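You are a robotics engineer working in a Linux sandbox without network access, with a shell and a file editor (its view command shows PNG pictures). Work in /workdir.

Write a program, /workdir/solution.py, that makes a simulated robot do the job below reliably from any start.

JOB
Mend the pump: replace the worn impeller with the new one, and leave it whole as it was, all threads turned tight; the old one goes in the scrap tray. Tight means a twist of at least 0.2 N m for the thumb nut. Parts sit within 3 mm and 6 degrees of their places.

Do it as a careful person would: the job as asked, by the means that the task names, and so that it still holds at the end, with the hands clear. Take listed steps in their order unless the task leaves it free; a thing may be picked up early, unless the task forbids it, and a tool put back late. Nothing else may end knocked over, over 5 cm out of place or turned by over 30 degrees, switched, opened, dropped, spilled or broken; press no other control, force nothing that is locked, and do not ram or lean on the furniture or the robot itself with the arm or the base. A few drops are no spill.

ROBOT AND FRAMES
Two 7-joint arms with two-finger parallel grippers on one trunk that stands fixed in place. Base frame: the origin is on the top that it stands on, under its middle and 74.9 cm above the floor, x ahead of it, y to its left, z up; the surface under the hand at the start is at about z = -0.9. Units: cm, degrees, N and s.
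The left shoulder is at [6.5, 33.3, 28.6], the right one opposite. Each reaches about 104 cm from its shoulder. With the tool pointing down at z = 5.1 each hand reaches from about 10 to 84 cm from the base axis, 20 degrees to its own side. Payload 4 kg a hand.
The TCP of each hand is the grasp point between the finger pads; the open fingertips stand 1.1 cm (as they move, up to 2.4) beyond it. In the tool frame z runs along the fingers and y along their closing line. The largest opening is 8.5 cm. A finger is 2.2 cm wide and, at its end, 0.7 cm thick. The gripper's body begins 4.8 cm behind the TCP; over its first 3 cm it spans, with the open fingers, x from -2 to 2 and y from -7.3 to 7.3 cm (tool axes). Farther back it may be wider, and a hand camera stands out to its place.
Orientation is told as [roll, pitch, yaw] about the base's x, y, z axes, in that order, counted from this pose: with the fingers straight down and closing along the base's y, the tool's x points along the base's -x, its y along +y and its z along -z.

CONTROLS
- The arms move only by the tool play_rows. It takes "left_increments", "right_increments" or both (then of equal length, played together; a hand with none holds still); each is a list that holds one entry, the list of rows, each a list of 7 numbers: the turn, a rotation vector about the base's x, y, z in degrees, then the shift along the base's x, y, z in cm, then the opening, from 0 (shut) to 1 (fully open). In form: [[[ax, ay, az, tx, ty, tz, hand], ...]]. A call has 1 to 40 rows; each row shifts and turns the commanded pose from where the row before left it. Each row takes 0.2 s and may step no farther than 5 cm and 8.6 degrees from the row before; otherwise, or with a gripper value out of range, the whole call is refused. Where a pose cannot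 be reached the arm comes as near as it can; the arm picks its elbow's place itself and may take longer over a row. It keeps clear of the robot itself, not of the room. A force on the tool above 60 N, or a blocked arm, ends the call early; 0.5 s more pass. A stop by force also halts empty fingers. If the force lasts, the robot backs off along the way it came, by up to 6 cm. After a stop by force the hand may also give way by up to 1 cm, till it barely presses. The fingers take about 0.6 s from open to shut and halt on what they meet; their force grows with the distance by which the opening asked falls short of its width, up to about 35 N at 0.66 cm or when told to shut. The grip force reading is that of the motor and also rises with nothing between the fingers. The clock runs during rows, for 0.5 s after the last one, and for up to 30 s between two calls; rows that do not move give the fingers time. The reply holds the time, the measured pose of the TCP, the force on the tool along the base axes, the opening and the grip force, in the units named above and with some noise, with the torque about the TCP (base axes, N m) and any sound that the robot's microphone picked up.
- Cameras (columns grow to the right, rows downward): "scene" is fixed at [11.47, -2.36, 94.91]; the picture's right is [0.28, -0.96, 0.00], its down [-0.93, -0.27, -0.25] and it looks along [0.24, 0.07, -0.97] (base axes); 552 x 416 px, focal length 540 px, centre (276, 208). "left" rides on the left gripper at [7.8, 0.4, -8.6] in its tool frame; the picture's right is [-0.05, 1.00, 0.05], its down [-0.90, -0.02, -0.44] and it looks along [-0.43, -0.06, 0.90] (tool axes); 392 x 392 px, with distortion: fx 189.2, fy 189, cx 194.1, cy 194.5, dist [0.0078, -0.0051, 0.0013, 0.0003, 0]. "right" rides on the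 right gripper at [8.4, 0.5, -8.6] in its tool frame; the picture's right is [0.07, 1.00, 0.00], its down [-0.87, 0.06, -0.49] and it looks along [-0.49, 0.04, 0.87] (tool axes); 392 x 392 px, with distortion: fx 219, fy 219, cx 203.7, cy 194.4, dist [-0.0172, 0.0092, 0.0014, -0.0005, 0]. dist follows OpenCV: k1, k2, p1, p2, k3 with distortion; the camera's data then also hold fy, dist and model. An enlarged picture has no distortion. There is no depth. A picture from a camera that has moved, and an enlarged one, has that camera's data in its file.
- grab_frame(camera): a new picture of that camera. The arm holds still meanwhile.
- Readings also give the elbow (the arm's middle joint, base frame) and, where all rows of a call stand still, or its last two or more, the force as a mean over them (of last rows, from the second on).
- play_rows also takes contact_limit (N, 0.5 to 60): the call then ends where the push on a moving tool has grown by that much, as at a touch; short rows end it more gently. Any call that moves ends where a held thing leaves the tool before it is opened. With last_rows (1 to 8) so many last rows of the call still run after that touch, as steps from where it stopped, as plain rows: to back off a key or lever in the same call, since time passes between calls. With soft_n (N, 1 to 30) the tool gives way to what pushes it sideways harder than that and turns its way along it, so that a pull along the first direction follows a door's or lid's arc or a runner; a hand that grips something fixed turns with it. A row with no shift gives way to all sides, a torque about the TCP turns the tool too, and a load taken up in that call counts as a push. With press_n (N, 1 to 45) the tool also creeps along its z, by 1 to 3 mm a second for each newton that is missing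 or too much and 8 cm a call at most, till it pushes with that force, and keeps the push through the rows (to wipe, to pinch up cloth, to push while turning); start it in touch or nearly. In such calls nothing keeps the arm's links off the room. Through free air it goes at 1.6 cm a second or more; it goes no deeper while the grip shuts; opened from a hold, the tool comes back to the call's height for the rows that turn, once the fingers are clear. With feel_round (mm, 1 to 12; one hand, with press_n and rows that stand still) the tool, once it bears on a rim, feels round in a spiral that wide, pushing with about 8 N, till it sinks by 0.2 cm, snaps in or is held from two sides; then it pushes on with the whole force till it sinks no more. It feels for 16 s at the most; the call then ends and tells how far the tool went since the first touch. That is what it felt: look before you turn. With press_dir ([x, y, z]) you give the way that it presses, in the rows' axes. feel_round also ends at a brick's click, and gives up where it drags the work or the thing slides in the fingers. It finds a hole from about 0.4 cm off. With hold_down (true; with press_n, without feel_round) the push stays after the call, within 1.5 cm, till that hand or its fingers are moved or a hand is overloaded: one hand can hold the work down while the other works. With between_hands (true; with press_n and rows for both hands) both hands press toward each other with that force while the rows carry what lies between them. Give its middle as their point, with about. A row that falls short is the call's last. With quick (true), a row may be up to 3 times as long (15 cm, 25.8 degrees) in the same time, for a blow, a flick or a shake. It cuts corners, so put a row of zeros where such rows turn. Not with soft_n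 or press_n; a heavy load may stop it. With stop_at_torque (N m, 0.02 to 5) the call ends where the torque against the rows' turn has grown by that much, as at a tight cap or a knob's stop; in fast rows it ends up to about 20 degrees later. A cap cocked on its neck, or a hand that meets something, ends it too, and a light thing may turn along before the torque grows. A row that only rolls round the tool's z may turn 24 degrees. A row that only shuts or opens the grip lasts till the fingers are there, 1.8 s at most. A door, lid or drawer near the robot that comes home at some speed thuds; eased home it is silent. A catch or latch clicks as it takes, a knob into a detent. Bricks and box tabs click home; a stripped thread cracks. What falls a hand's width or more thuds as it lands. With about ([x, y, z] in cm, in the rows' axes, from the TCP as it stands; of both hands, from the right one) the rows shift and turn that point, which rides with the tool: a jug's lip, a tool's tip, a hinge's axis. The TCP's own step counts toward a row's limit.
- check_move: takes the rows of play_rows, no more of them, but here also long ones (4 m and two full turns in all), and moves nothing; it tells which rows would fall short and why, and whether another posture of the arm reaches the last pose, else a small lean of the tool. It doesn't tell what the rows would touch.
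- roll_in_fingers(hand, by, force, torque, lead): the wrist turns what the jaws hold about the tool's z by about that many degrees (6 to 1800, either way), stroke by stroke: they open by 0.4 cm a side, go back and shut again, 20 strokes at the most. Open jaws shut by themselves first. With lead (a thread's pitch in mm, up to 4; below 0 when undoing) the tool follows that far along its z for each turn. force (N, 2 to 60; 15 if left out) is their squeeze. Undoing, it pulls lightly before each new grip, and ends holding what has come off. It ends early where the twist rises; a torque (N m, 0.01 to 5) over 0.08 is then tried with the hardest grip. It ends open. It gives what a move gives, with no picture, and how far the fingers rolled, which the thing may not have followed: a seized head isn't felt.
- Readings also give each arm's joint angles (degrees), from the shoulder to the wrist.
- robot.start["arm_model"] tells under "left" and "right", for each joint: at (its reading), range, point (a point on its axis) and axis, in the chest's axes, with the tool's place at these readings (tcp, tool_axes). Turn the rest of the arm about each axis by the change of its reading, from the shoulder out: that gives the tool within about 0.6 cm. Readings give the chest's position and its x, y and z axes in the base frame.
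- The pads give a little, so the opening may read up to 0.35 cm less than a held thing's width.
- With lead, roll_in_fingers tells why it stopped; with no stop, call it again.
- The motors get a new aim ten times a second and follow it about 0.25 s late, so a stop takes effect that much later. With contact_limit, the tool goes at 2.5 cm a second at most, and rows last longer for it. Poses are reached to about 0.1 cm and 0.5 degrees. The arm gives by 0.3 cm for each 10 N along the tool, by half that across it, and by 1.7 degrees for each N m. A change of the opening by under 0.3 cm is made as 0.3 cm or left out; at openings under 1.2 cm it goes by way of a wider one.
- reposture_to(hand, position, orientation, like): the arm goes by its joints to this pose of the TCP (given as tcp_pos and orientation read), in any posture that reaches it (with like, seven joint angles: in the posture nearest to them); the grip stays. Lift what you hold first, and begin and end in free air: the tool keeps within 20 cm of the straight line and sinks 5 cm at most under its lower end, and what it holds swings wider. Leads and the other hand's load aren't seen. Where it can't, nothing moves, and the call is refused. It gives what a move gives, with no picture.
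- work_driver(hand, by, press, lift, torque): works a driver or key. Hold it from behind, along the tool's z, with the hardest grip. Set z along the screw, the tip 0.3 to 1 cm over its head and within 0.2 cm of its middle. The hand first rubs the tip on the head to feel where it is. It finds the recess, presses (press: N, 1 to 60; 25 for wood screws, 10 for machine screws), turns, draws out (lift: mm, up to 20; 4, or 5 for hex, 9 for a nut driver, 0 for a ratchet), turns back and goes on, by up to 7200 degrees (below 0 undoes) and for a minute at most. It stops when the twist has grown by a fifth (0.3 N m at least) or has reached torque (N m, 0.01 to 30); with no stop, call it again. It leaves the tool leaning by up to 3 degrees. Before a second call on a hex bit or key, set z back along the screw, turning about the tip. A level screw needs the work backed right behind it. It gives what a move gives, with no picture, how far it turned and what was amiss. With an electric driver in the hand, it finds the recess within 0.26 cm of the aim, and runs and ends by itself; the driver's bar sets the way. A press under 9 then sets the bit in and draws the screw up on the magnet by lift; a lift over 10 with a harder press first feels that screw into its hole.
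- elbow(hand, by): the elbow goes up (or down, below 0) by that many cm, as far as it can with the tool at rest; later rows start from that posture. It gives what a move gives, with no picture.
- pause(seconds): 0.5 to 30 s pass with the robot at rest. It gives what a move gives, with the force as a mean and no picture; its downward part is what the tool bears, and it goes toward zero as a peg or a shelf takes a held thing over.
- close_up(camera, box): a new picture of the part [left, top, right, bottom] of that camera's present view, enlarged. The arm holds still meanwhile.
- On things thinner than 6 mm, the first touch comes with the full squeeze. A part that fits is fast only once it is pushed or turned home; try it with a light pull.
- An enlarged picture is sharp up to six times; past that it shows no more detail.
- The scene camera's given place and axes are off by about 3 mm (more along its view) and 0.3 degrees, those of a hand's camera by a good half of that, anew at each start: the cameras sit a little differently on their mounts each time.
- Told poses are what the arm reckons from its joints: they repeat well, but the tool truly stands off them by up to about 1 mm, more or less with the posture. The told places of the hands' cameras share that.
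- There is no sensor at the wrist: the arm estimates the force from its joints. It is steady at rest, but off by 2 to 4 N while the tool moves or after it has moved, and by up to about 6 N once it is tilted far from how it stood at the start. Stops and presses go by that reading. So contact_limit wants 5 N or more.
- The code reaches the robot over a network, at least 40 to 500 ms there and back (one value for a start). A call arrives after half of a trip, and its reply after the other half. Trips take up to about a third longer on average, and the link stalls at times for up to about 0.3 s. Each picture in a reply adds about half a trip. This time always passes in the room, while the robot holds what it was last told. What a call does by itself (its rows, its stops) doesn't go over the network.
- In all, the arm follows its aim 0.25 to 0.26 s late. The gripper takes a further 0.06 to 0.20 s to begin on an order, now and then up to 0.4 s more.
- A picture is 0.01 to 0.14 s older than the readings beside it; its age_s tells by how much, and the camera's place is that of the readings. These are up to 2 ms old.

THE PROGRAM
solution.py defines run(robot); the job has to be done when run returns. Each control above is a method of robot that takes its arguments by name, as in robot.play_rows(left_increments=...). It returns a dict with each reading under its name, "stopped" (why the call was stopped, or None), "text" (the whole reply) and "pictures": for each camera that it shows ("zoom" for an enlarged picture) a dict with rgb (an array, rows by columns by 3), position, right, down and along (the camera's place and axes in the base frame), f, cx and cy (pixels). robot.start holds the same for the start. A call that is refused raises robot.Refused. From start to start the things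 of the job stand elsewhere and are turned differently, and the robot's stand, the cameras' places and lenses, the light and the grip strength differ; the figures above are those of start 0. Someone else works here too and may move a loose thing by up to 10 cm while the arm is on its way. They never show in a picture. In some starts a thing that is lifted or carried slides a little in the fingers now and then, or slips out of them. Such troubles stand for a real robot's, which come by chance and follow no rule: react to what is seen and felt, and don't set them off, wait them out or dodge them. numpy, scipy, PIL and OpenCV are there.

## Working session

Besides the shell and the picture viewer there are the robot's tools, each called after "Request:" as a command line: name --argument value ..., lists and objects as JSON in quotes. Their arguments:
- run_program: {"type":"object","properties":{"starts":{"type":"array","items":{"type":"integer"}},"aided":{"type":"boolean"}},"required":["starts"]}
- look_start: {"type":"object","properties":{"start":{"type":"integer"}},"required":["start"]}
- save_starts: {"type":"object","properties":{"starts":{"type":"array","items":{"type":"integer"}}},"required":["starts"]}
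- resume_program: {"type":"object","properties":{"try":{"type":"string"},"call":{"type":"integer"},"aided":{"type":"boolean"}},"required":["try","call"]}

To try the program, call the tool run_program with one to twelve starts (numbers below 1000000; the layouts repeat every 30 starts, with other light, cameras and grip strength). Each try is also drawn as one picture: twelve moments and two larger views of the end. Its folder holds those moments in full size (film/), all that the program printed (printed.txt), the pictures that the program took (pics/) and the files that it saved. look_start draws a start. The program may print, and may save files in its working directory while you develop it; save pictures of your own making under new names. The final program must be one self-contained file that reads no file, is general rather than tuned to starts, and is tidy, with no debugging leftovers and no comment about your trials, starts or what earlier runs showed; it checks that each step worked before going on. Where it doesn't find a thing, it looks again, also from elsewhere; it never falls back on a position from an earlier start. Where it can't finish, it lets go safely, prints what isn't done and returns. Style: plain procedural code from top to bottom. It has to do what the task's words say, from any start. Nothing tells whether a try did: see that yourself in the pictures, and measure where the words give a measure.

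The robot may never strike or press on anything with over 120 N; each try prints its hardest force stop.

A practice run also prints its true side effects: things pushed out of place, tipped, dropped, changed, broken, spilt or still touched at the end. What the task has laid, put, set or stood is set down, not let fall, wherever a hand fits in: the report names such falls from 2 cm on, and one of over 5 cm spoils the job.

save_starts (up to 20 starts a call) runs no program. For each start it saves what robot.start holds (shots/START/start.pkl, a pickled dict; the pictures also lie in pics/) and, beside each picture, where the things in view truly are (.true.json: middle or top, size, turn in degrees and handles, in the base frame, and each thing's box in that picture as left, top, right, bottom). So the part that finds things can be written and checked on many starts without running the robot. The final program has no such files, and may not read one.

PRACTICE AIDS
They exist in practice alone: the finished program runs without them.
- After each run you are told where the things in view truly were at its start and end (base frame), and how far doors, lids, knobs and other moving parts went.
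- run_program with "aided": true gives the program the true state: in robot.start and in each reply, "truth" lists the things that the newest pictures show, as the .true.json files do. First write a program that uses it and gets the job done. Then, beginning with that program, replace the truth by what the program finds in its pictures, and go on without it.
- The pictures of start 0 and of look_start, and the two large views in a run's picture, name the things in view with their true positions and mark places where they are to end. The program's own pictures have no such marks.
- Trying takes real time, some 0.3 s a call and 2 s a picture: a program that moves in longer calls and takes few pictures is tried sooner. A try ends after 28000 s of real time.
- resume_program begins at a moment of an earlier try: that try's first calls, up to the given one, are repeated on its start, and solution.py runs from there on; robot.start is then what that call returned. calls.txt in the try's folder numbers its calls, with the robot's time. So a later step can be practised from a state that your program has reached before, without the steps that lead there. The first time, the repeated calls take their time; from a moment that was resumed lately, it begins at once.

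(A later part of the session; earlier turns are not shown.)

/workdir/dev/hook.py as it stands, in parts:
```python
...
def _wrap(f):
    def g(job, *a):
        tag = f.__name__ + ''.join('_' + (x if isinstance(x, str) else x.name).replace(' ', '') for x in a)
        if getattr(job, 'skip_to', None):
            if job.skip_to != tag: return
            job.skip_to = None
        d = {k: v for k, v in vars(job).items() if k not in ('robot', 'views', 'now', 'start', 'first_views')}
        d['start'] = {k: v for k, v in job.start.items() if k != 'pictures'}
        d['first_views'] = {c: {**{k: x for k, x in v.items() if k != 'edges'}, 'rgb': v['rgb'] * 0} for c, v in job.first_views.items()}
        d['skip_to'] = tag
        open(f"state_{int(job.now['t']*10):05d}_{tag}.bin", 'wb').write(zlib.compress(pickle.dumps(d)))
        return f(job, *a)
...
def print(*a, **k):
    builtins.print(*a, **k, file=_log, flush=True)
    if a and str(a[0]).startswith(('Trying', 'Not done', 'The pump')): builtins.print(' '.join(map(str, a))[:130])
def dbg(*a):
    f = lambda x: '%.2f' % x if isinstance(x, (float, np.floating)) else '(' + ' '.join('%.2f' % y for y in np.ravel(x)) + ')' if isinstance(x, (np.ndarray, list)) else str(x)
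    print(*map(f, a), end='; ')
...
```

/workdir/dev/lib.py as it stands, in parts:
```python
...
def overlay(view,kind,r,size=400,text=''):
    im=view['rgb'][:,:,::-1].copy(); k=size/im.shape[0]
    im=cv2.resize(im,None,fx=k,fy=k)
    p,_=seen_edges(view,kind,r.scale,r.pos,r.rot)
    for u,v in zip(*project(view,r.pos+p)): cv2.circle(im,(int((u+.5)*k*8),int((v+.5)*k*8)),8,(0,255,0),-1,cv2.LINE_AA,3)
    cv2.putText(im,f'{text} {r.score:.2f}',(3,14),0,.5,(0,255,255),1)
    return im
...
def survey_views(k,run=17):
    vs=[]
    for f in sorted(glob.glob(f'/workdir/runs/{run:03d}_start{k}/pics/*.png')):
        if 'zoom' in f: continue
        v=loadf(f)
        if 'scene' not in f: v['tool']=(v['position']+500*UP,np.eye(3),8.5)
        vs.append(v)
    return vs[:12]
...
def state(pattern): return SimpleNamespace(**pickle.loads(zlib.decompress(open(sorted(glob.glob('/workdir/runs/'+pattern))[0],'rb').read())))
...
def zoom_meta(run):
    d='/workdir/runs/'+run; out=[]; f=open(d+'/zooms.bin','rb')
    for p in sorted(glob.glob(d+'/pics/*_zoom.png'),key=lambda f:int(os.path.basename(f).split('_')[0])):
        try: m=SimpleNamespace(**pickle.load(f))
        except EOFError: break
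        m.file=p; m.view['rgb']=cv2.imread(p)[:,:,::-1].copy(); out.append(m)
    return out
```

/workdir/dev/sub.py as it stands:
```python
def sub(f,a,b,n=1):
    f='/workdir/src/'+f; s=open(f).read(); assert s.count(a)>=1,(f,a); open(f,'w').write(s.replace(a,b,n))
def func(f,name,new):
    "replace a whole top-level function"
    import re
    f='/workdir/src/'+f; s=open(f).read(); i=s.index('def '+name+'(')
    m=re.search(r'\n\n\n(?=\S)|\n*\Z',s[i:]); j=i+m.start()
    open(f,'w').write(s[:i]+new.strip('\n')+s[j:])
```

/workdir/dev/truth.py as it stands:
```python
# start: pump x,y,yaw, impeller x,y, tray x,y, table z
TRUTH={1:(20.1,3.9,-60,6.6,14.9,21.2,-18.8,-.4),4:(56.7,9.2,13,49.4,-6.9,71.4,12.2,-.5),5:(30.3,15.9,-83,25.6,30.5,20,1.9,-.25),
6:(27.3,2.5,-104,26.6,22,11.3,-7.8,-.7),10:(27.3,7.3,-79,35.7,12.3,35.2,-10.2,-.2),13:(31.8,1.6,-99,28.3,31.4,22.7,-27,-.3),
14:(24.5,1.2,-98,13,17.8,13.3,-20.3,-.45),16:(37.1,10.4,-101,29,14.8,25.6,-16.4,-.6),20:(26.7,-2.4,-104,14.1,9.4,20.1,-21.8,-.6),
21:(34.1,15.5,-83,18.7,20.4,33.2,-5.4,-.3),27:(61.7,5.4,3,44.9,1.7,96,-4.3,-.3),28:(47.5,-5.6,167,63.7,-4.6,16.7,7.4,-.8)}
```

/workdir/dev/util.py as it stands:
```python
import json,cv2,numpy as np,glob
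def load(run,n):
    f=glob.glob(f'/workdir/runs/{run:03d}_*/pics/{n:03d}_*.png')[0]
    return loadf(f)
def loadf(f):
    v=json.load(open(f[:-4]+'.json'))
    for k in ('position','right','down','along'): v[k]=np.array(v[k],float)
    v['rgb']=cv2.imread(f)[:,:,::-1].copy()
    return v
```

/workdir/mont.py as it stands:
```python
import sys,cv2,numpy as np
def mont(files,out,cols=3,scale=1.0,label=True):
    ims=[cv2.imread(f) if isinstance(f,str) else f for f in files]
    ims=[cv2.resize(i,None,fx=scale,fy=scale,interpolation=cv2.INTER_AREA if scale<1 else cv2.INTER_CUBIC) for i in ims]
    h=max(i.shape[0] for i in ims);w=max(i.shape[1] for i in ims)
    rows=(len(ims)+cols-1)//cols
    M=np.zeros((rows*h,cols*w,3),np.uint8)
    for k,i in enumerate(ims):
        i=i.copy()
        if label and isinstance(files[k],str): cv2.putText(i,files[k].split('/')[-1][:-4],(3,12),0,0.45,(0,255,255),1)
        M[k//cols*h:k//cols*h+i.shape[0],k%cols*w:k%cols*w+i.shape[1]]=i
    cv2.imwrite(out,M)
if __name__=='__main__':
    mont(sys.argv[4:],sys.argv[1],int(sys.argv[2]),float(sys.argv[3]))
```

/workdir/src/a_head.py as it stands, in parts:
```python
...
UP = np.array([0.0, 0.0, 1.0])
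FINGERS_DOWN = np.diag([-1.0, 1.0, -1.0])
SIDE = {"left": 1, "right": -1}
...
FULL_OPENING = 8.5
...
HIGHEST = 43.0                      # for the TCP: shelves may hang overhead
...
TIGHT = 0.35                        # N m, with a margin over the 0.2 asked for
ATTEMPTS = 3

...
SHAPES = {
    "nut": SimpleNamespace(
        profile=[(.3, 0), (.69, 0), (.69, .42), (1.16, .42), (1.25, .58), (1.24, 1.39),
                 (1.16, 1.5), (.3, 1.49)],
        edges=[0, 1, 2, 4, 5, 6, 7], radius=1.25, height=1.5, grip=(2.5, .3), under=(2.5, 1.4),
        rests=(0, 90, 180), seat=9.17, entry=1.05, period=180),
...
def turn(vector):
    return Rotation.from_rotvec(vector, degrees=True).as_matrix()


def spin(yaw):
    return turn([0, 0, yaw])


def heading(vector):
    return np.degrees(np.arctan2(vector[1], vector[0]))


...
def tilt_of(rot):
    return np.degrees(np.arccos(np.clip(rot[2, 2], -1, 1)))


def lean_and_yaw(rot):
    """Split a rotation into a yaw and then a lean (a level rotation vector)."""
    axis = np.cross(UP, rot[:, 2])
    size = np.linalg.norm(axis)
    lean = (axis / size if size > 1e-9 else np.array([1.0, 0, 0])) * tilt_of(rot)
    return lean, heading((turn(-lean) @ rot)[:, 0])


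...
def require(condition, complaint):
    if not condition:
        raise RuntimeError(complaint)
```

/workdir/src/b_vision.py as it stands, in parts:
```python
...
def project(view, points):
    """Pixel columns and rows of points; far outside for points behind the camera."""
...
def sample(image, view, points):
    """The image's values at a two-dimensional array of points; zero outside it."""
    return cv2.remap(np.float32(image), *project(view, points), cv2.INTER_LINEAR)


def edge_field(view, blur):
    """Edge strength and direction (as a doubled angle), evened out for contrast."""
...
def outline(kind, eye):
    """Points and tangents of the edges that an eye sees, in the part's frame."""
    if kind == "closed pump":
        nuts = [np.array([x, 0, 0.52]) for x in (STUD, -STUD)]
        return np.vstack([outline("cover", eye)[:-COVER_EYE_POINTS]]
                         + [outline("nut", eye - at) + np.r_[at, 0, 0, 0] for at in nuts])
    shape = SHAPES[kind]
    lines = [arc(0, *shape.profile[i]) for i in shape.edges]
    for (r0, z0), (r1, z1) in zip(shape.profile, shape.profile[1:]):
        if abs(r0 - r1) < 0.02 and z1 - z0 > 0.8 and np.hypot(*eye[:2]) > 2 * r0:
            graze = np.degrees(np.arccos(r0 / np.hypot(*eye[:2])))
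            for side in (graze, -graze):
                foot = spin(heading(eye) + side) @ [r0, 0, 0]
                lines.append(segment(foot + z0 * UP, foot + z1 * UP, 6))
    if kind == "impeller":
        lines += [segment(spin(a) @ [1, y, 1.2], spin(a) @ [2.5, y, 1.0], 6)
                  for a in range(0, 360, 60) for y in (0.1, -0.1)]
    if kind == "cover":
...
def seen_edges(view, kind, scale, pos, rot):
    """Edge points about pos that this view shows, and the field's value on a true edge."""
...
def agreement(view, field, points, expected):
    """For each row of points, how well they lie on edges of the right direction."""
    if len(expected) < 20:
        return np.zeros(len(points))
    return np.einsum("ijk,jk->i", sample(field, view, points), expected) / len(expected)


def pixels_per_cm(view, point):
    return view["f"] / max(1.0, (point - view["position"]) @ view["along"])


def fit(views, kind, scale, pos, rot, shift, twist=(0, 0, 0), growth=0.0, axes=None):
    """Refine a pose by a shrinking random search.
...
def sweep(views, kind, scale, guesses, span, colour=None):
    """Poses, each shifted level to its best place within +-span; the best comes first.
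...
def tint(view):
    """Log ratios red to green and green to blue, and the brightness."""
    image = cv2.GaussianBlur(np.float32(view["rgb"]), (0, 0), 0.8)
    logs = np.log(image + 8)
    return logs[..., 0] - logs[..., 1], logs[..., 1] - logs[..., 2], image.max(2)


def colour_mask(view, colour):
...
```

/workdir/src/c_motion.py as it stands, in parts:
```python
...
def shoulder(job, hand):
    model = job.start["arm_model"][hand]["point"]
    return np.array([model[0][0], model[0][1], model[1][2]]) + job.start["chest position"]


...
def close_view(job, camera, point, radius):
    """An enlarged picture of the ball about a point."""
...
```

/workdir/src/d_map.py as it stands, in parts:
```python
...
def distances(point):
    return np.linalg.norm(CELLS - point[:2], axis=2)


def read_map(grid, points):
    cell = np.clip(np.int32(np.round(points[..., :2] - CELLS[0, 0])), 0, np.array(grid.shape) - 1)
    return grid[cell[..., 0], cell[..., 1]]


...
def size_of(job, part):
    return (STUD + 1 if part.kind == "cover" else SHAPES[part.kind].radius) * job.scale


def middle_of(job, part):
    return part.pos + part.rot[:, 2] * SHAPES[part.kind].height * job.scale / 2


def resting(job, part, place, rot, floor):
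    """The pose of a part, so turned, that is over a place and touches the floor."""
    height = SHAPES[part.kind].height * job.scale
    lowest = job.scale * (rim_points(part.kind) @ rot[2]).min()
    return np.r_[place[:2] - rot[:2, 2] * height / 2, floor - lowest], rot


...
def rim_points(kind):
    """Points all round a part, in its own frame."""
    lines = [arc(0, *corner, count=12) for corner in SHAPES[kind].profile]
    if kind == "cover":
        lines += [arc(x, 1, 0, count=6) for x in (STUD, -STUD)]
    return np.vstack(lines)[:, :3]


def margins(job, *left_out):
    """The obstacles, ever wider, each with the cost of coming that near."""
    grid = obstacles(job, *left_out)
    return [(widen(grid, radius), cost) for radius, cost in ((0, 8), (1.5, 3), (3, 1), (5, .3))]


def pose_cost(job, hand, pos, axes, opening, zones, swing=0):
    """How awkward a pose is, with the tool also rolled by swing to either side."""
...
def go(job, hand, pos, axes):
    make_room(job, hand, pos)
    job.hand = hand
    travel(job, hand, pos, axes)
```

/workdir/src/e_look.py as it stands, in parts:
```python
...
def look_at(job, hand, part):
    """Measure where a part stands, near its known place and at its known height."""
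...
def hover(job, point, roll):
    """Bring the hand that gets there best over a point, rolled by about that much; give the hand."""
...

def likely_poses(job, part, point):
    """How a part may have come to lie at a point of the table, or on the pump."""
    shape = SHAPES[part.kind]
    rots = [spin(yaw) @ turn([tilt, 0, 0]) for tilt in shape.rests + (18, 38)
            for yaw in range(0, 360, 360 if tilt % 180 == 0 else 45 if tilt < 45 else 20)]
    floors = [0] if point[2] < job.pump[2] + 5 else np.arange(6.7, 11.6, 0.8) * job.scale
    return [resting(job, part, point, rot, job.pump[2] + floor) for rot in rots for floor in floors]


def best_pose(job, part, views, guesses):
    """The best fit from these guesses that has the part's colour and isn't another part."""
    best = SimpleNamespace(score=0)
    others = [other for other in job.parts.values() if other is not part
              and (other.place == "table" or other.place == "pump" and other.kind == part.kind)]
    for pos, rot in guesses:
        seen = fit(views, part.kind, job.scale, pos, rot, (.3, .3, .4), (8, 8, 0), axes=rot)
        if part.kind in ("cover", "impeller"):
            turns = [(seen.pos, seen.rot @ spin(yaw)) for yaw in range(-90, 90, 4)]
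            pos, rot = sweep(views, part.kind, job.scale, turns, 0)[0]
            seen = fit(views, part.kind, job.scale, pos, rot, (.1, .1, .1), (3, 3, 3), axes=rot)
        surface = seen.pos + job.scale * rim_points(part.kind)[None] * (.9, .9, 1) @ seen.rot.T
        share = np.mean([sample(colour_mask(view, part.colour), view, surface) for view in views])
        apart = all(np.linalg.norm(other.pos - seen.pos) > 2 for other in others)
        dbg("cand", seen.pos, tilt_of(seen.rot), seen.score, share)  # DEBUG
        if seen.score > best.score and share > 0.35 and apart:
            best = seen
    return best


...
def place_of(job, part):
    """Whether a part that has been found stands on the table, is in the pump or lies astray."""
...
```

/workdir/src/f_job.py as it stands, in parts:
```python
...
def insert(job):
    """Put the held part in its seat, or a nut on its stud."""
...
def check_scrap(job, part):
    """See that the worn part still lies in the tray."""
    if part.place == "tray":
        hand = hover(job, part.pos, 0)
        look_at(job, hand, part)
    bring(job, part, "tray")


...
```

View /tmp/a.png

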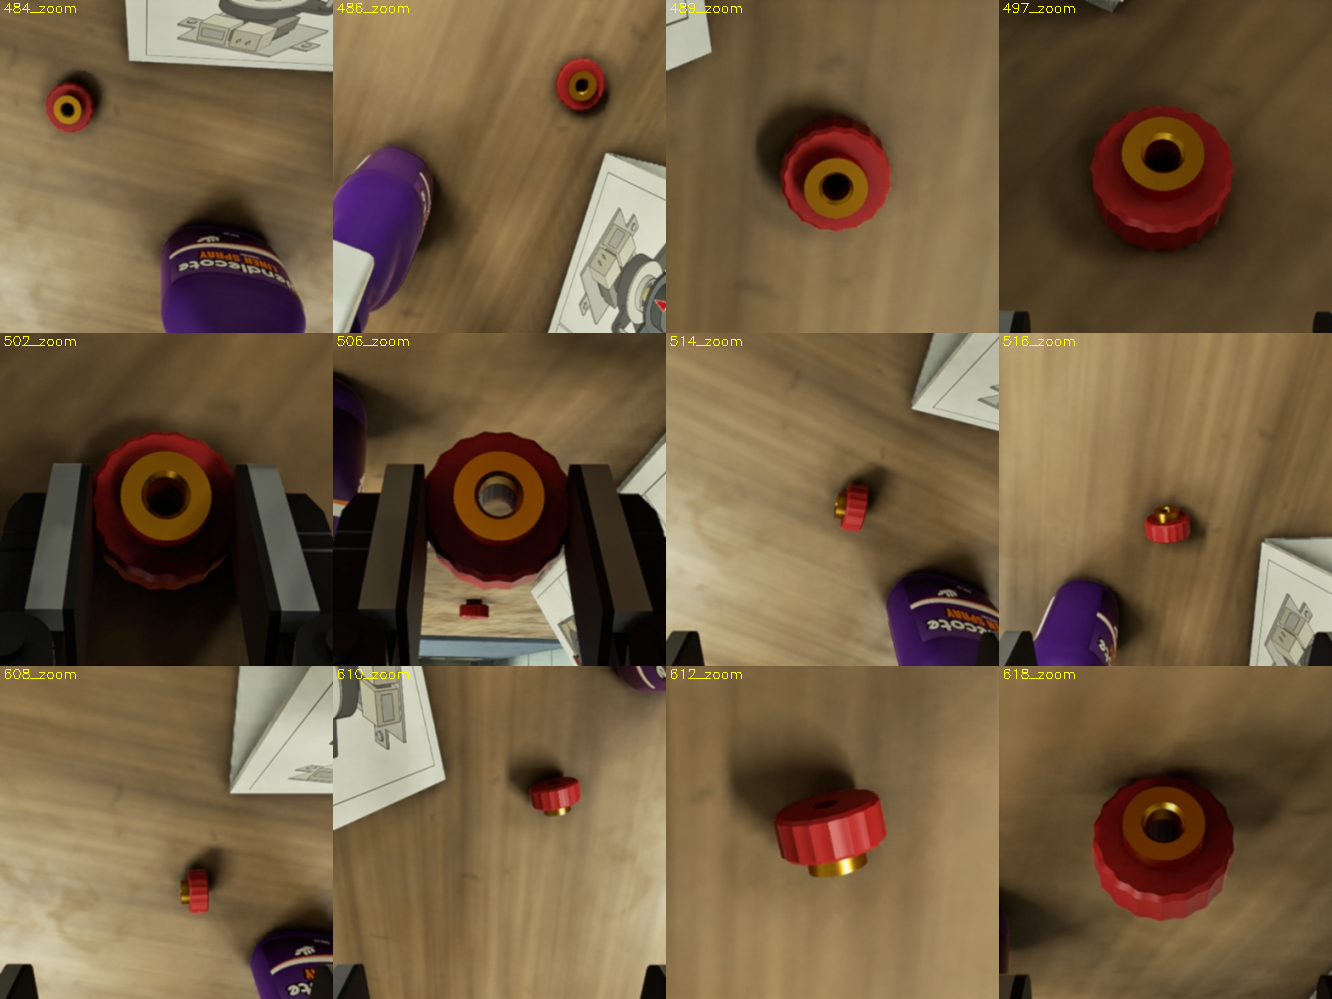

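View /tmp/b.png

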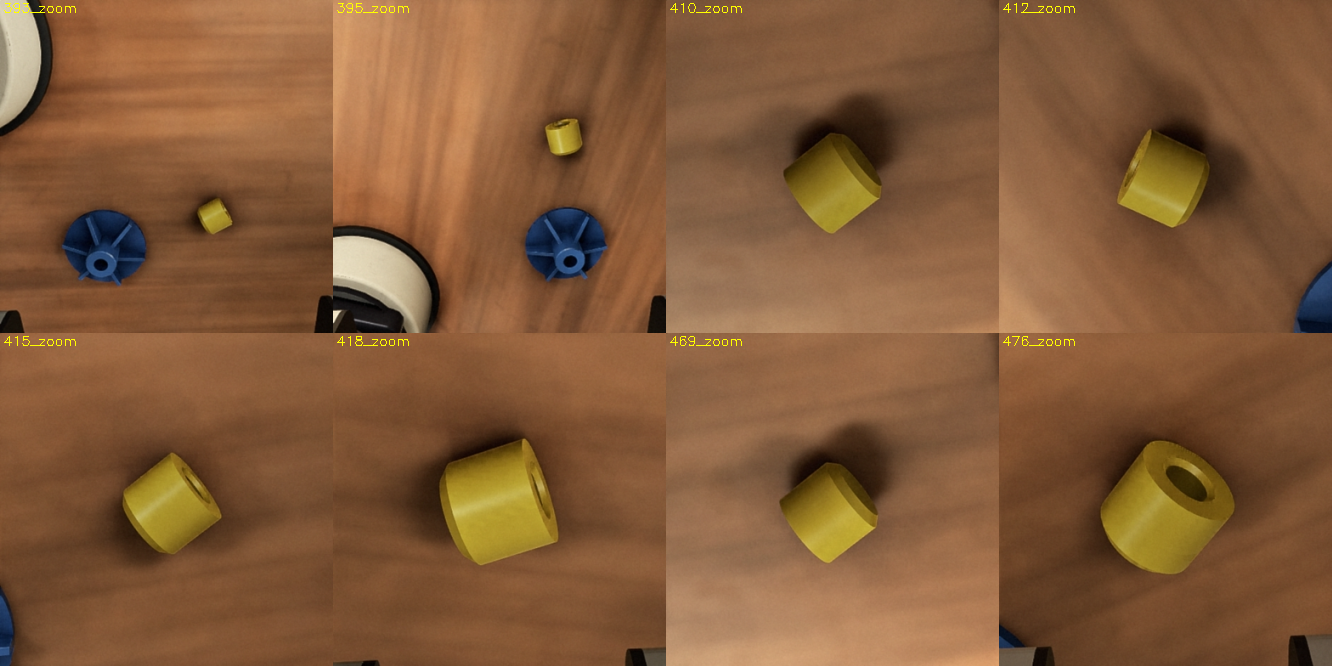

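```bash
cd /workdir && cp -r src old/src_029 && cat > /tmp/a.py <<'E'
exec(open('/workdir/dev/lib.py').read())
import itertools
for run in sorted(glob.glob('runs/029_*'))+['runs/028_start72']:
    run=run[5:]
    try: Z=zoom_meta(run)
    except Exception as e: print(run,e); continue
    S=[(i,m) for i,m in enumerate(Z) if m.who.startswith('search') or 'search' in m.who]
    G=[(list(g)) for k,g in itertools.groupby(S,key=lambda im:tuple(im[1].point))]
    if G: print(run,[(g[0][0],len(g),getattr(g[0][1].part,'name','?')) for g in G if len(g)==3],len(G))
Z=zoom_meta('029_start86'); job=state('029_start86/state_*take_off_cap*'); part=job.parts['cap']
ims=[]
for idx in ((36,37),(42,43,44)):
    views=[Z[i].view for i in idx]
    g=[resting(job,part,np.array([9.7,15.2]),spin(y)@turn([90,0,0]),job.pump[2]) for y in range(0,360,10)]
    f=[fit(views,'cap',job.scale,*x,(.3,.3,.3),(8,8,0),axes=x[1]) for x in sweep(views,'cap',job.scale,g,1)[:6]]
    print([(r.pos,round(tilt_of(r.rot)),round(heading(r.rot[:,2])),round(r.score,2)) for r in f])
    b=max(f,key=lambda r:r.score); ims+=[overlay(v,'cap',b) for v in views]
mont(ims,'/tmp/a.png',5,.7)
E
python3 /tmp/a.py
```

```text
029_start72 [(29, 3, 'cap'), (43, 3, 'cap'), (59, 3, 'cover')] 7
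029_start74 [(32, 3, 'worn impeller')] 2
029_start79 [(32, 3, 'worn impeller')] 2
029_start80 [(52, 3, 'second nut'), (78, 3, 'second nut'), (101, 3, 'second nut'), (173, 3, 'second nut')] 58
029_start83 [(45, 3, 'ring')] 13
029_start84 [(43, 3, 'cap')] 2
029_start86 [(42, 3, 'cap'), (62, 3, 'cap')] 20
[(array([ 9.23, 15.85,  0.56]), 91, -58, np.float64(0.75)), (array([ 9.23, 15.85,  0.56]), 91, -58, np.float64(0.75)), (array([10.1 , 14.53,  0.5 ]), 96, 123, np.float64(0.59)), (array([10.1 , 14.54,  0.52]), 96, 123, np.float64(0.58)), (array([ 8.8 , 14.7 ,  0.69]), 87, 33, np.float64(0.59)), (array([ 8.81, 14.7 ,  0.69]), 87, 33, np.float64(0.59))]
[(array([ 9.23, 15.84,  0.46]), 89, -58, np.float64(0.81)), (array([ 9.23, 15.84,  0.46]), 89, -58, np.float64(0.8)), (array([10.06, 14.54,  0.54]), 97, 122, np.float64(0.51)), (array([ 9.01, 14.74,  0.56]), 93, 33, np.float64(0.37)), (array([10.06, 14.54,  0.54]), 97, 122, np.float64(0.51)), (array([10.38, 15.53,  0.54]), 89, -152, np.float64(0.34))]
```

View /tmp/a.png

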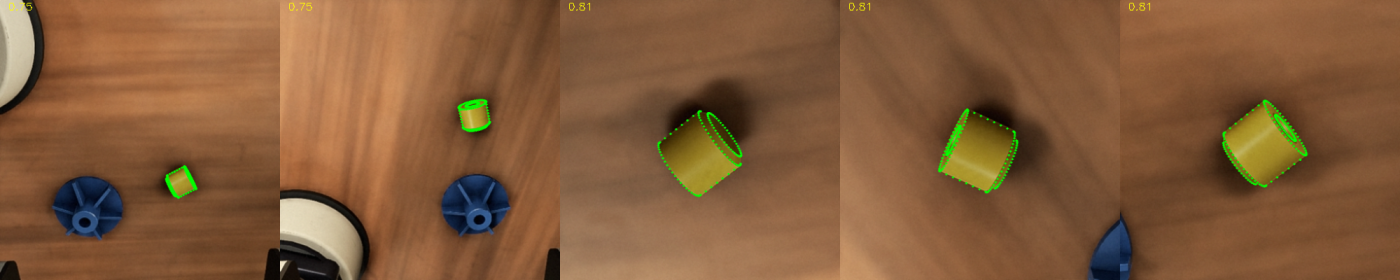

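```bash
cd /workdir && cat > /tmp/e.py <<'E'
import sys; sys.path.insert(0,'/workdir/dev')
from sub import *
func('b_vision.py','sweep','''
def colour_points(view, kind, scale, pos, rot):
    """Points about pos that a view shows within a part's outline, and some just outside it."""
    rim = scale * rim_points(kind)
    inside = (0.85 * rim + 0.15 * rim.mean(0)) @ rot.T
    rim = rim @ rot.T
    hull = rim[cv2.convexHull(np.c_[project(view, pos + rim)], returnPoints=False)[:, 0]]
    ray = pos - view["position"]
    outward = np.cross(ray, np.cross(hull - rim.mean(0), ray))
    return inside, hull + 0.6 * outward / np.linalg.norm(outward + 1e-9, axis=1)[:, None]


def sweep(views, kind, scale, guesses, span, colour=None, step=0.15):
    """Poses, each shifted level to its best place within +-span; the best comes first.

    With a colour, it also counts how well that colour fills the outline and ends there.
    """
    steps = np.linspace(-span, span, 2 * int(span / step) + 1)
    shifts = np.array([[(x, y, 0)] for x in steps for y in steps], np.float32)
    fields = [edge_field(view, step / 2 * pixels_per_cm(view, guesses[0][0])) for view in views]
    masks = [colour and np.float32(colour_mask(view, colour)) for view in views]
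    found = []
    for pos, rot in guesses:
        scores = 0
        for view, field, mask in zip(views, fields, masks):
            points, expected = seen_edges(view, kind, scale, pos, rot)
            some = slice(None, None, 1 + len(points) * len(shifts) // 200000)
            scores += agreement(view, field, pos + shifts + points[some], expected[some])
            if colour:
                inside, outside = colour_points(view, kind, scale, pos, rot)
                scores += 0.7 * sample(mask, view, pos + shifts + inside[::5]).mean(1)
                scores -= 0.3 * sample(mask, view, pos + shifts + outside).mean(1)
        found.append((scores.max(), pos + shifts[scores.argmax(), 0], rot))
    return [each[1:] for each in sorted(found, key=lambda each: -each[0])]
''')
func('e_look.py','likely_poses','''
def likely_poses(job, part, point):
    """How a part may have come to lie at a point of the table, or on the pump."""
    shape = SHAPES[part.kind]
    rots = [spin(yaw) @ turn([tilt, 0, 0]) for tilt in shape.rests + (18, 38)
            for yaw in range(0, 360, 360 if tilt % 180 == 0 else 45 if tilt < 45 else 12)]
    floors = [0] if point[2] < job.pump[2] + 6 else np.arange(6.7, 11.6, 0.8) * job.scale
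    return [resting(job, part, point, rot, job.pump[2] + floor) for rot in rots for floor in floors]
''')
func('e_look.py','best_pose','''
def colour_shares(job, part, views, pos, rot):
    """How much of a part's colour the views show within its outline at a pose, and round it."""
    return np.mean([[sample(colour_mask(view, part.colour), view, pos + points[None]).mean()
                     for points in colour_points(view, part.kind, job.scale, pos, rot)]
                    for view in views], axis=0)


def best_pose(job, part, views, point):
    """The best fit of a part, lying in any way, that has its middle near a point."""
    fits = []
    guesses = sweep(views, part.kind, job.scale, likely_poses(job, part, point), 1.2, part.colour)
    for pos, rot in guesses[:5]:
        seen = fit(views, part.kind, job.scale, pos, rot, (.3, .3, .4), (8, 8, 0), axes=rot)
        if part.kind in ("cover", "impeller"):
            turns = [(seen.pos, seen.rot @ spin(yaw)) for yaw in range(-90, 90, 4)]
            pos, rot = sweep(views, part.kind, job.scale, turns, 0)[0]
            seen = fit(views, part.kind, job.scale, pos, rot, (.1, .1, .1), (3, 3, 3), axes=rot)
        inside, outside = colour_shares(job, part, views, seen.pos, seen.rot)
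        seen.edge, seen.inside, seen.outside = seen.score, inside, outside  # DEBUG
        seen.score = (inside > 0.3) * (seen.score + 0.5 * np.clip(inside - outside, 0, 0.5))
        seen.kind = part.kind
        fits.append(seen)
    return max(fits, key=lambda seen: seen.score)


def suspects(job, part, views, point):
    """The middles of a few things about a point that may be the part, and aren't other parts."""
    taken = [middle_of(job, other) for other in job.parts.values() if other is not part
             and (other.place in ("table", "tray") or (other.place, other.kind) == ("pump", part.kind))]
    found = []
    guesses = likely_poses(job, part, point)
    for pos, rot in sweep(views, part.kind, job.scale, guesses, 7.5, part.colour, 0.3)[:24]:
        middle = middle_of(job, SimpleNamespace(kind=part.kind, pos=pos, rot=rot))
        if (all(np.linalg.norm(middle - other) > 1.6 for other in taken + found)
                and colour_shares(job, part, views, pos, rot)[0] > 0.25):
            found.append(middle)
    return found[:3]
''')
sub('b_vision.py','''    image = cv2.GaussianBlur(np.float32(view["rgb"]), (0, 0), 0.8)
    logs = np.log(image + 8)
    return logs[..., 0] - logs[..., 1], logs[..., 1] - logs[..., 2], image.max(2)''','''    if "tint" not in view:
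        image = cv2.GaussianBlur(np.float32(view["rgb"]), (0, 0), 0.8)
        logs = np.log(image + 8)
        view["tint"] = logs[..., 0] - logs[..., 1], logs[..., 1] - logs[..., 2], image.max(2)
    return view["tint"]''')
E
python3 /tmp/e.py; sed -i "s/if k != 'edges'}/if k not in ('edges', 'tint')}/" dev/hook.py
cat > dev/t_search.py <<'E'
exec(open('/workdir/dev/lib.py').read())
import itertools,multiprocessing as mp
cv2.setNumThreads(1)
def job_at(run,t):
    fs=[f for f in sorted(glob.glob(f'/workdir/runs/{run}/state_*')) if int(os.path.basename(f).split('_')[1])/10<=t]
    return state(run+'/'+os.path.basename(fs[-1]))
def one(a):
    run,i,ms=a; job=job_at(run,ms[0].t)
    part=[p for p in job.parts.values() if job.skip_to.endswith(p.name.replace(' ',''))][0]
    if ms[0].part is not None: part=job.parts[ms[0].part.name]
    views=[m.view for m in ms]; t=time.time()
    pts=[ms[0].point] if len(ms)==3 else suspects(job,part,views,ms[0].point)
    R=[best_pose(job,part,views,p) for p in pts]
    if not R: return None
    r=max(R,key=lambda r:r.score)
    return r.score,f'{run[-2:]} {i} n{len(ms)} {part.name[:8]} {middle_of(job,r).round(1)} t{tilt_of(r.rot):.0f} S{r.score:.2f} e{r.edge:.2f} i{r.inside:.2f} o{r.outside:.2f} {time.time()-t:.0f}s'
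A=[]
for run in sorted(sum([glob.glob('/workdir/runs/'+p) for p in sys.argv[1:]],[])):
    run=os.path.basename(run)
    S=[(i,m) for i,m in enumerate(zoom_meta(run)) if 'search' in m.who]
    for k,g in itertools.groupby(S,key=lambda im:tuple(im[1].point)):
        g=list(g); A.append((run,g[0][0],[m for _,m in g]))
with mp.Pool(os.cpu_count()) as P:
    for r in P.map(one,A,1):
        if r and r[0]>.45: print(r[1])
E
nproc; time OMP_NUM_THREADS=1 python3 dev/t_search.py '029_*'
```

```text
2
72 27 n2 cap [34.9 28.6  0.6] t2 S1.04 e0.79 i0.99 o0.00 2s
72 29 n3 cap [34.9 28.6  0.6] t0 S1.17 e0.92 i0.99 o0.00 1s
72 41 n2 cap [34.8 28.6  0.6] t8 S1.06 e0.81 i0.99 o0.00 1s
72 43 n3 cap [34.9 28.6  0.5] t2 S1.01 e0.76 i1.00 o0.00 1s
72 55 n2 cover [41.4 27.6  2.9] t0 S1.19 e0.94 i0.71 o0.15 9s
72 57 n2 cover [41.4 27.7  2.9] t0 S1.26 e1.01 i0.81 o0.08 8s
72 59 n3 cover [41.4 27.7  2.9] t0 S1.28 e1.03 i0.78 o0.13 4s
74 30 n2 worn imp [24.4  1.1 10.1] t4 S1.24 e0.99 i0.98 o0.00 17s
74 32 n3 worn imp [24.4  1.1 10.1] t4 S1.28 e1.03 i0.96 o0.00 6s
79 30 n2 worn imp [26.3 15.3  1. ] t0 S0.85 e0.85 i0.98 o1.00 4s
79 32 n3 worn imp [26.3 15.4  1.1] t0 S0.90 e0.90 i0.95 o1.00 3s
80 50 n2 second n [39.8 28.1  0.3] t180 S1.09 e0.85 i0.47 o0.00 2s
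80 52 n3 second n [39.9 28.1  0.2] t179 S1.02 e0.79 i0.46 o0.00 1s
80 58 n2 second n [36.2 26.7  0.8] t91 S0.62 e0.37 i0.59 o0.00 2s
80 60 n2 second n [29.4 21.1  0.4] t28 S0.47 e0.22 i0.99 o0.43 2s
80 68 n2 second n [27.3 16.7  1.3] t94 S0.72 e0.48 i0.89 o0.40 3s
80 81 n2 second n [28.7 15.2  0.8] t85 S0.65 e0.50 i0.62 o0.32 3s
80 87 n2 second n [36.3 26.2  0.7] t89 S0.66 e0.41 i0.66 o0.00 2s
80 99 n2 second n [36.2 26.8  0.8] t90 S0.81 e0.56 i0.74 o0.00 2s
80 101 n3 second n [36.2 26.7  0.8] t90 S0.88 e0.63 i0.64 o0.00 1s
80 107 n2 second n [36.6 26.8  0.7] t90 S0.72 e0.47 i0.69 o0.00 2s
80 111 n2 second n [28.8 21.1  0.6] t88 S0.50 e0.38 i0.50 o0.25 2s
80 113 n2 second n [31.2 18.3  1.1] t93 S0.64 e0.53 i0.36 o0.15 3s
80 117 n2 second n [28.8 15.2  0.8] t99 S0.58 e0.34 i0.87 o0.40 2s
80 157 n2 second n [ 19.  -16.5   0.2] t99 S0.59 e0.40 i0.94 o0.56 2s
80 161 n2 second n [ 18.  -15.4   1. ] t86 S0.55 e0.34 i0.71 o0.30 2s
80 165 n2 second n [ 24.  -17.8   0.9] t79 S0.62 e0.39 i0.68 o0.24 3s
80 171 n2 second n [ 16.1 -18.3   1.2] t95 S0.61 e0.54 i0.62 o0.49 3s
83 25 n2 ring [33.3  3.4  2.4] t33 S0.52 e0.27 i0.73 o0.18 2s
83 29 n2 ring [33.   3.4  2.8] t36 S0.48 e0.24 i0.62 o0.15 2s
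83 31 n2 ring [54.8  8.2  2.5] t58 S0.47 e0.24 i0.91 o0.44 2s
83 35 n2 ring [33.   3.2  1.5] t18 S0.50 e0.25 i0.68 o0.19 1s
83 41 n2 ring [4.2 0.  2.4] t44 S0.53 e0.34 i0.57 o0.18 1s
83 43 n2 ring [ 41.2 -30.5   0.8] t1 S1.13 e0.88 i0.77 o0.00 1s
83 45 n3 ring [ 41.2 -30.5   0.7] t0 S1.39 e1.14 i0.80 o0.00 1s
84 41 n2 cap [ 36.  -20.6  -0.2] t2 S1.11 e0.86 i0.95 o0.00 2s
84 43 n3 cap [ 35.9 -20.6  -0.3] t1 S0.99 e0.74 i0.98 o0.00 1s
86 36 n2 cap [ 9.7 15.2  0.6] t91 S1.00 e0.75 i1.00 o0.00 1s
86 42 n3 cap [ 9.7 15.1  0.5] t89 S1.06 e0.81 i1.00 o0.00 1s
86 46 n2 cap [ 9.7 15.2  0.4] t90 S0.96 e0.71 i0.93 o0.00 1s
86 62 n3 cap [ 9.7 15.2  0.5] t90 S1.04 e0.79 i0.99 o0.00 1s
real	1m57.505s
user	3m34.233s
sys	0m10.359s
```

```bash
cd /workdir && cat > /tmp/a.py <<'E'
exec(open('/workdir/dev/lib.py').read())
Z=zoom_meta('029_start80'); job=state('029_start80/state_*put_on_secondnut*'); part=job.parts['second nut']
ims=[]
def crop(v,r,size=440):
    im=overlay(v,'nut',r,1568); k=1568/v['rgb'].shape[0]; u,w=project(v,middle_of(job,r)); h=int(2*pixels_per_cm(v,r.pos)*k)
    return cv2.resize(cv2.getRectSubPix(im,(2*h,2*h),(float(u*k),float(w*k))),(size,size))
for idx,p in (((58,59),(36.2,26.7,.8)),((101,102,103),(36.2,26.7,.8)),((52,53,54),(39.9,28.1,.2))):
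    views=[Z[i].view for i in idx]; r=best_pose(job,part,views,np.array(p)); ims+=[crop(v,r) for v in views]
mont(ims[:6],'/tmp/a.png',3,1)
E
python3 /tmp/a.py
```

```text
(no output)
```

View /tmp/a.png

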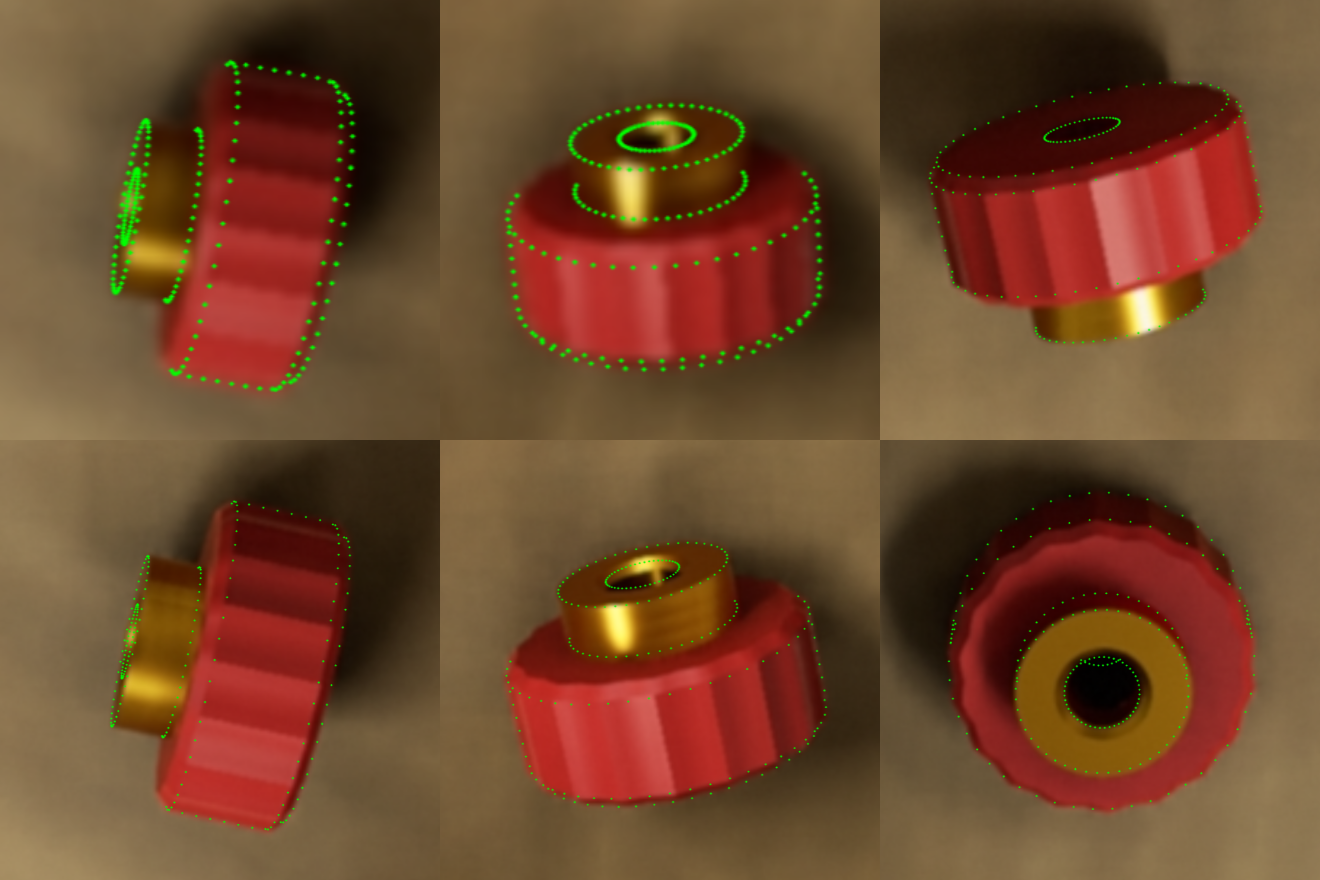

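```bash
cd /workdir && cat > /tmp/a.py <<'E'
exec(open('/workdir/dev/lib.py').read())
Z=zoom_meta('029_start80'); job=state('029_start80/state_*put_on_secondnut*'); part=job.parts['second nut']
src=open('src/b_vision.py').read()
looks=[m for m in Z if m.who.startswith('look_at') and m.part.kind=='nut'][:7]
def ev(tag):
    out=[]
    for idx,p in (((58,59),(36.2,26.7,.8)),((107,108),(36.6,26.8,.8)),((101,102,103),(36.2,26.7,.8)),((52,53,54),(39.9,28.1,.2)),((68,69),(27.3,16.7,1)),((171,172),(16.1,-18.3,1))):
        out.append(best_pose(job,part,[Z[i].view for i in idx],np.array(p)).edge)
    L=[fit([m.view],'nut',job.scale,m.part.pos,m.part.rot,(.2,.2,0)).score for m in looks]
    print(tag,np.round(out,2),np.round(L,2))
ev('old')
exec(src.replace('z1 - z0 > 0.8','z1 - z0 > 0.41'))
ev('boss')
S=SHAPES['nut']
for r0,e3,e4,edges in ((.3,(1.18,.42),(1.25,.52),[0,1,2,3,4,5,6,7]),(.37,(1.18,.42),(1.25,.52),[0,1,2,3,4,5,6,7]),(.37,(1.2,.44),(1.25,.55),[0,1,2,3,5,6,7]),(.37,(1.17,.42),(1.25,.55),[0,1,2,3,5,6,7]),(.37,(1.22,.46),(1.25,.55),[0,1,2,3,6,7])):
    S.profile[0]=(r0,0); S.profile[3]=e3; S.profile[4]=e4; S.edges=edges; ev(str((r0,e3,e4,len(edges))))
E
python3 /tmp/a.py
```

```text
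old [0.37 0.47 0.63 0.79 0.48 0.54] [0.8  0.97 0.87 1.01 0.99 0.76 0.65]
boss [0.37 0.48 0.64 0.8  0.44 0.5 ] [0.8  0.97 0.87 1.01 0.99 0.77 0.67]
(0.3, (1.18, 0.42), (1.25, 0.52), 8) [0.4  0.48 0.6  0.77 0.41 0.44] [0.78 0.94 0.85 0.99 0.97 0.75 0.63]
(0.37, (1.18, 0.42), (1.25, 0.52), 8) [0.4  0.49 0.62 0.73 0.41 0.44] [0.79 0.94 0.85 0.99 0.97 0.68 0.63]
(0.37, (1.2, 0.44), (1.25, 0.55), 7) [0.44 0.51 0.67 0.69 0.44 0.5 ] [0.79 0.97 0.87 1.02 0.99 0.63 0.62]
(0.37, (1.17, 0.42), (1.25, 0.55), 7) [0.45 0.5  0.67 0.72 0.44 0.5 ] [0.78 0.97 0.87 1.01 0.99 0.62 0.66]
(0.37, (1.22, 0.46), (1.25, 0.55), 6) [0.41 0.52 0.67 0.69 0.46 0.43] [0.8  0.98 0.87 1.04 1.01 0.68 0.6 ]
```

```bash
cd /workdir && cat > /tmp/e.py <<'E'
import sys; sys.path.insert(0,'/workdir/dev')
from sub import *
sub('a_head.py','(1.16, .42), (1.25, .58)','(1.19, .43), (1.25, .55)')
sub('a_head.py','edges=[0, 1, 2, 4, 5, 6, 7], radius=1.25','edges=[0, 1, 2, 3, 5, 6, 7], radius=1.25')
sub('a_head.py','ATTEMPTS = 3','ATTEMPTS = 6')
sub('b_vision.py','z1 - z0 > 0.8','z1 - z0 > 0.41')
sub('e_look.py','''        seen.score = (inside > 0.3) * (seen.score + 0.5 * np.clip(inside - outside, 0, 0.5))
''','''        seen.score = seen.score + 0.35 * max(0, 1 - 3 * outside / inside) if inside > 0.3 else 0
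''')
func('e_look.py','search','''
def views_of(job, point, radius, rolls):
    """Enlarged pictures of a place from several sides; none if no hand gets there."""
    views = []
    for roll in rolls:
        cost, hand, pos, axes = viewpoint(job, point, roll)
        if cost > 14:
            return []
        job.opening[hand] = FULL_OPENING
        go(job, hand, pos, axes)
        views.append(close_view(job, hand, point, radius))
    return views


def search(job, part):
    """Look for a lost part, ever farther from where it last was."""
    tiles = [np.r_[part.pos[:2] + 12 * np.array(step), job.pump[2] + 1]
             for step in product(range(-6, 7), repeat=2)]
    tiles = [at for at in tiles if read_map(job.inside, at) > 2 and job.bare[distances(at) < 7].any()]
    tiles.append(job.pump + 10 * job.scale * UP)
    tiles.sort(key=lambda at: np.linalg.norm((at - part.pos)[:2]) - at[2] / 2)
    best, size, examined = SimpleNamespace(score=0), size_of(job, part), []
    for count, point in enumerate(tiles):
        rolls = np.array([-50, 50]) * (-1) ** count + (0, 70, -70)[job.attempt % 3]
        views = views_of(job, point, size + 9, rolls)
        fits = [best_pose(job, part, views, at) for at in views and suspects(job, part, views, point)]
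        for seen in sorted(fits, key=lambda found: -found.score):
            at = middle_of(job, seen)
            dbg("\\ntile", count, at, tilt_of(seen.rot), seen.score)  # DEBUG
            if seen.score > max(0.5, best.score - 0.2) and all(np.linalg.norm(at - was) > 1 for was in examined):
                examined.append(at)
                seen = best_pose(job, part, views_of(job, at, size + 3, (-90, 0, 90)) or views, at)
                dbg("near", middle_of(job, seen), tilt_of(seen.rot), seen.score)  # DEBUG
                best = max(best, seen, key=lambda found: found.score)
        if best.score > max(0.6, 0.85 - 0.015 * count):
            break
    require(best.score > 0.5, f"the {part.name} isn't found")
    period = {"cover": 180, "impeller": 60}.get(part.kind, 5)
    part.pos, part.rot = best.pos, min((best.rot @ spin(yaw) for yaw in range(0, 360, period)),
                                       key=lambda rot: np.linalg.norm(rot - part.rot))
    part.place = place_of(job, part)
    dbg("found", part.place, part.pos)  # DEBUG
    if part.place != "astray":
        part.rot = job.pump_rot if part.place == "pump" else spin(lean_and_yaw(part.rot)[1])
''')
func('e_look.py','hover','''
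def viewpoint(job, point, roll):
    """The cost, hand and pose that best give a view of a point, with about that roll."""
    options, zones = [], margins(job)
    for hand, more, height in product(SIDE, range(-75, 76, 25), (15, 22, 30, 40)):
        base = shoulder(job, hand)
        outward = spin(heading(point - base))
        pos = base + outward[:, 0] * np.clip(np.linalg.norm((point - base)[:2]), 27, 64)
        pos[2] = min(point[2] + height, HIGHEST)
        axes = spin(180 + roll + more) @ outward @ FINGERS_DOWN
        cost = pose_cost(job, hand, pos, axes, FULL_OPENING, zones) + np.linalg.norm(pos - point) / 8
        cost += abs(more) / 60 + 0.6 * (hand != job.hand) + 5 * (hand not in job.measured)
        cost += 20 * (np.linalg.norm((pos - point)[:2]) > 0.6 * height + 3)
        options.append((cost, hand, pos, axes))
    return min(options, key=lambda option: option[0])
''')
sub('f_job.py','''        hand = hover(job, part.pos, 0)
        look_at(job, hand, part)
''','''        if views_of(job, part.pos, 5, [0]):
            look_at(job, job.hand, part)
''')
E
python3 /tmp/e.py; grep -n "hover" src/*.py; grep -n "inside" src/d_map.py; sed -n 1,60p dev/truth.py | cut -c1-220 | head -20; grep -h "72\|isn't\|Trying" runs/029_start72/log.txt | cut -c1-420 | grep -v "^tile\|^cand"
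```

```text
80:    job.inside = ndimage.distance_transform_edt(np.pad(top, 1))[1:-1, 1:-1]
87:    nuts = spots(colour_share(job.views, "red", 10.5) * (job.inside > 3), 1.3, 8)
106:    share = colour_share(views, "red", 1.5) * (job.inside > 0)
257:    for at in [here] + [at for at in places if read_map(job.inside, at) > 9]:
# start: pump x,y,yaw, impeller x,y, tray x,y, table z
TRUTH={1:(20.1,3.9,-60,6.6,14.9,21.2,-18.8,-.4),4:(56.7,9.2,13,49.4,-6.9,71.4,12.2,-.5),5:(30.3,15.9,-83,25.6,30.5,20,1.9,-.25),
6:(27.3,2.5,-104,26.6,22,11.3,-7.8,-.7),10:(27.3,7.3,-79,35.7,12.3,35.2,-10.2,-.2),13:(31.8,1.6,-99,28.3,31.4,22.7,-27,-.3),
14:(24.5,1.2,-98,13,17.8,13.3,-20.3,-.45),16:(37.1,10.4,-101,29,14.8,25.6,-16.4,-.6),20:(26.7,-2.4,-104,14.1,9.4,20.1,-21.8,-.6),
21:(34.1,15.5,-83,18.7,20.4,33.2,-5.4,-.3),27:(61.7,5.4,3,44.9,1.7,96,-4.3,-.3),28:(47.5,-5.6,167,63.7,-4.6,16.7,7.4,-.8)}
cap > table left (5.01) 0.00 t 567; look pump (-0.00 0.01) 1.05; learn (0.06 -0.01 -0.00) 1.00 1.03; hold (0.01 0.01 -0.00) 0.84 | (-0.01 0.03 0.05) 0.79 0.88 ; rests 0.00; cand (34.89 28.64 -0.18) 1.50 0.78 0.98; cand (34.88 28.64 -0.17) 1.48 0.79 0.98; cand (34.89 28.64 -0.17) 1.27 0.78 0.98; cand (34.83 28.62 -0.15) 3.29 0.78 0.98; cand (34.85 28.62 -0.16) 2.43 0.79 0.98; cand (34.85 28.85 0.02) 11.27 0.72 0.99; 
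cap > pump left (7.86 7.42) 0.00 t 740; look table (-0.03 -0.00) 1.11; Trying to fit the cap: the fingers met something on their way to the cap.
cover > pump left (5.02 0.02) 0.00 t 863; look table (0.00 0.34) 0.09; Trying to fit the cover: the cover isn't where it was.
second nut > pump left (6.72 1.78) 0.00 t 983; look table (-0.02 -0.00) 0.94; learn (0.10 -0.02 -0.01) 0.99 0.90; hold (-0.01 -0.04 0.00) 0.94 | (-0.06 -0.07 0.08) 0.81 0.99 SLID; enter 0.60 of 1.11; seated 0.60  1.20; look pump (0.01 0.00) 1.02; ....!tighten None 96.00; ......!tighten None 96.00; .!tighten None 96.00; ........!tighten the twist at 8.00; tighten the twist at 0.00; top 0.01; look pump (0.01 0.02) 0.89
```

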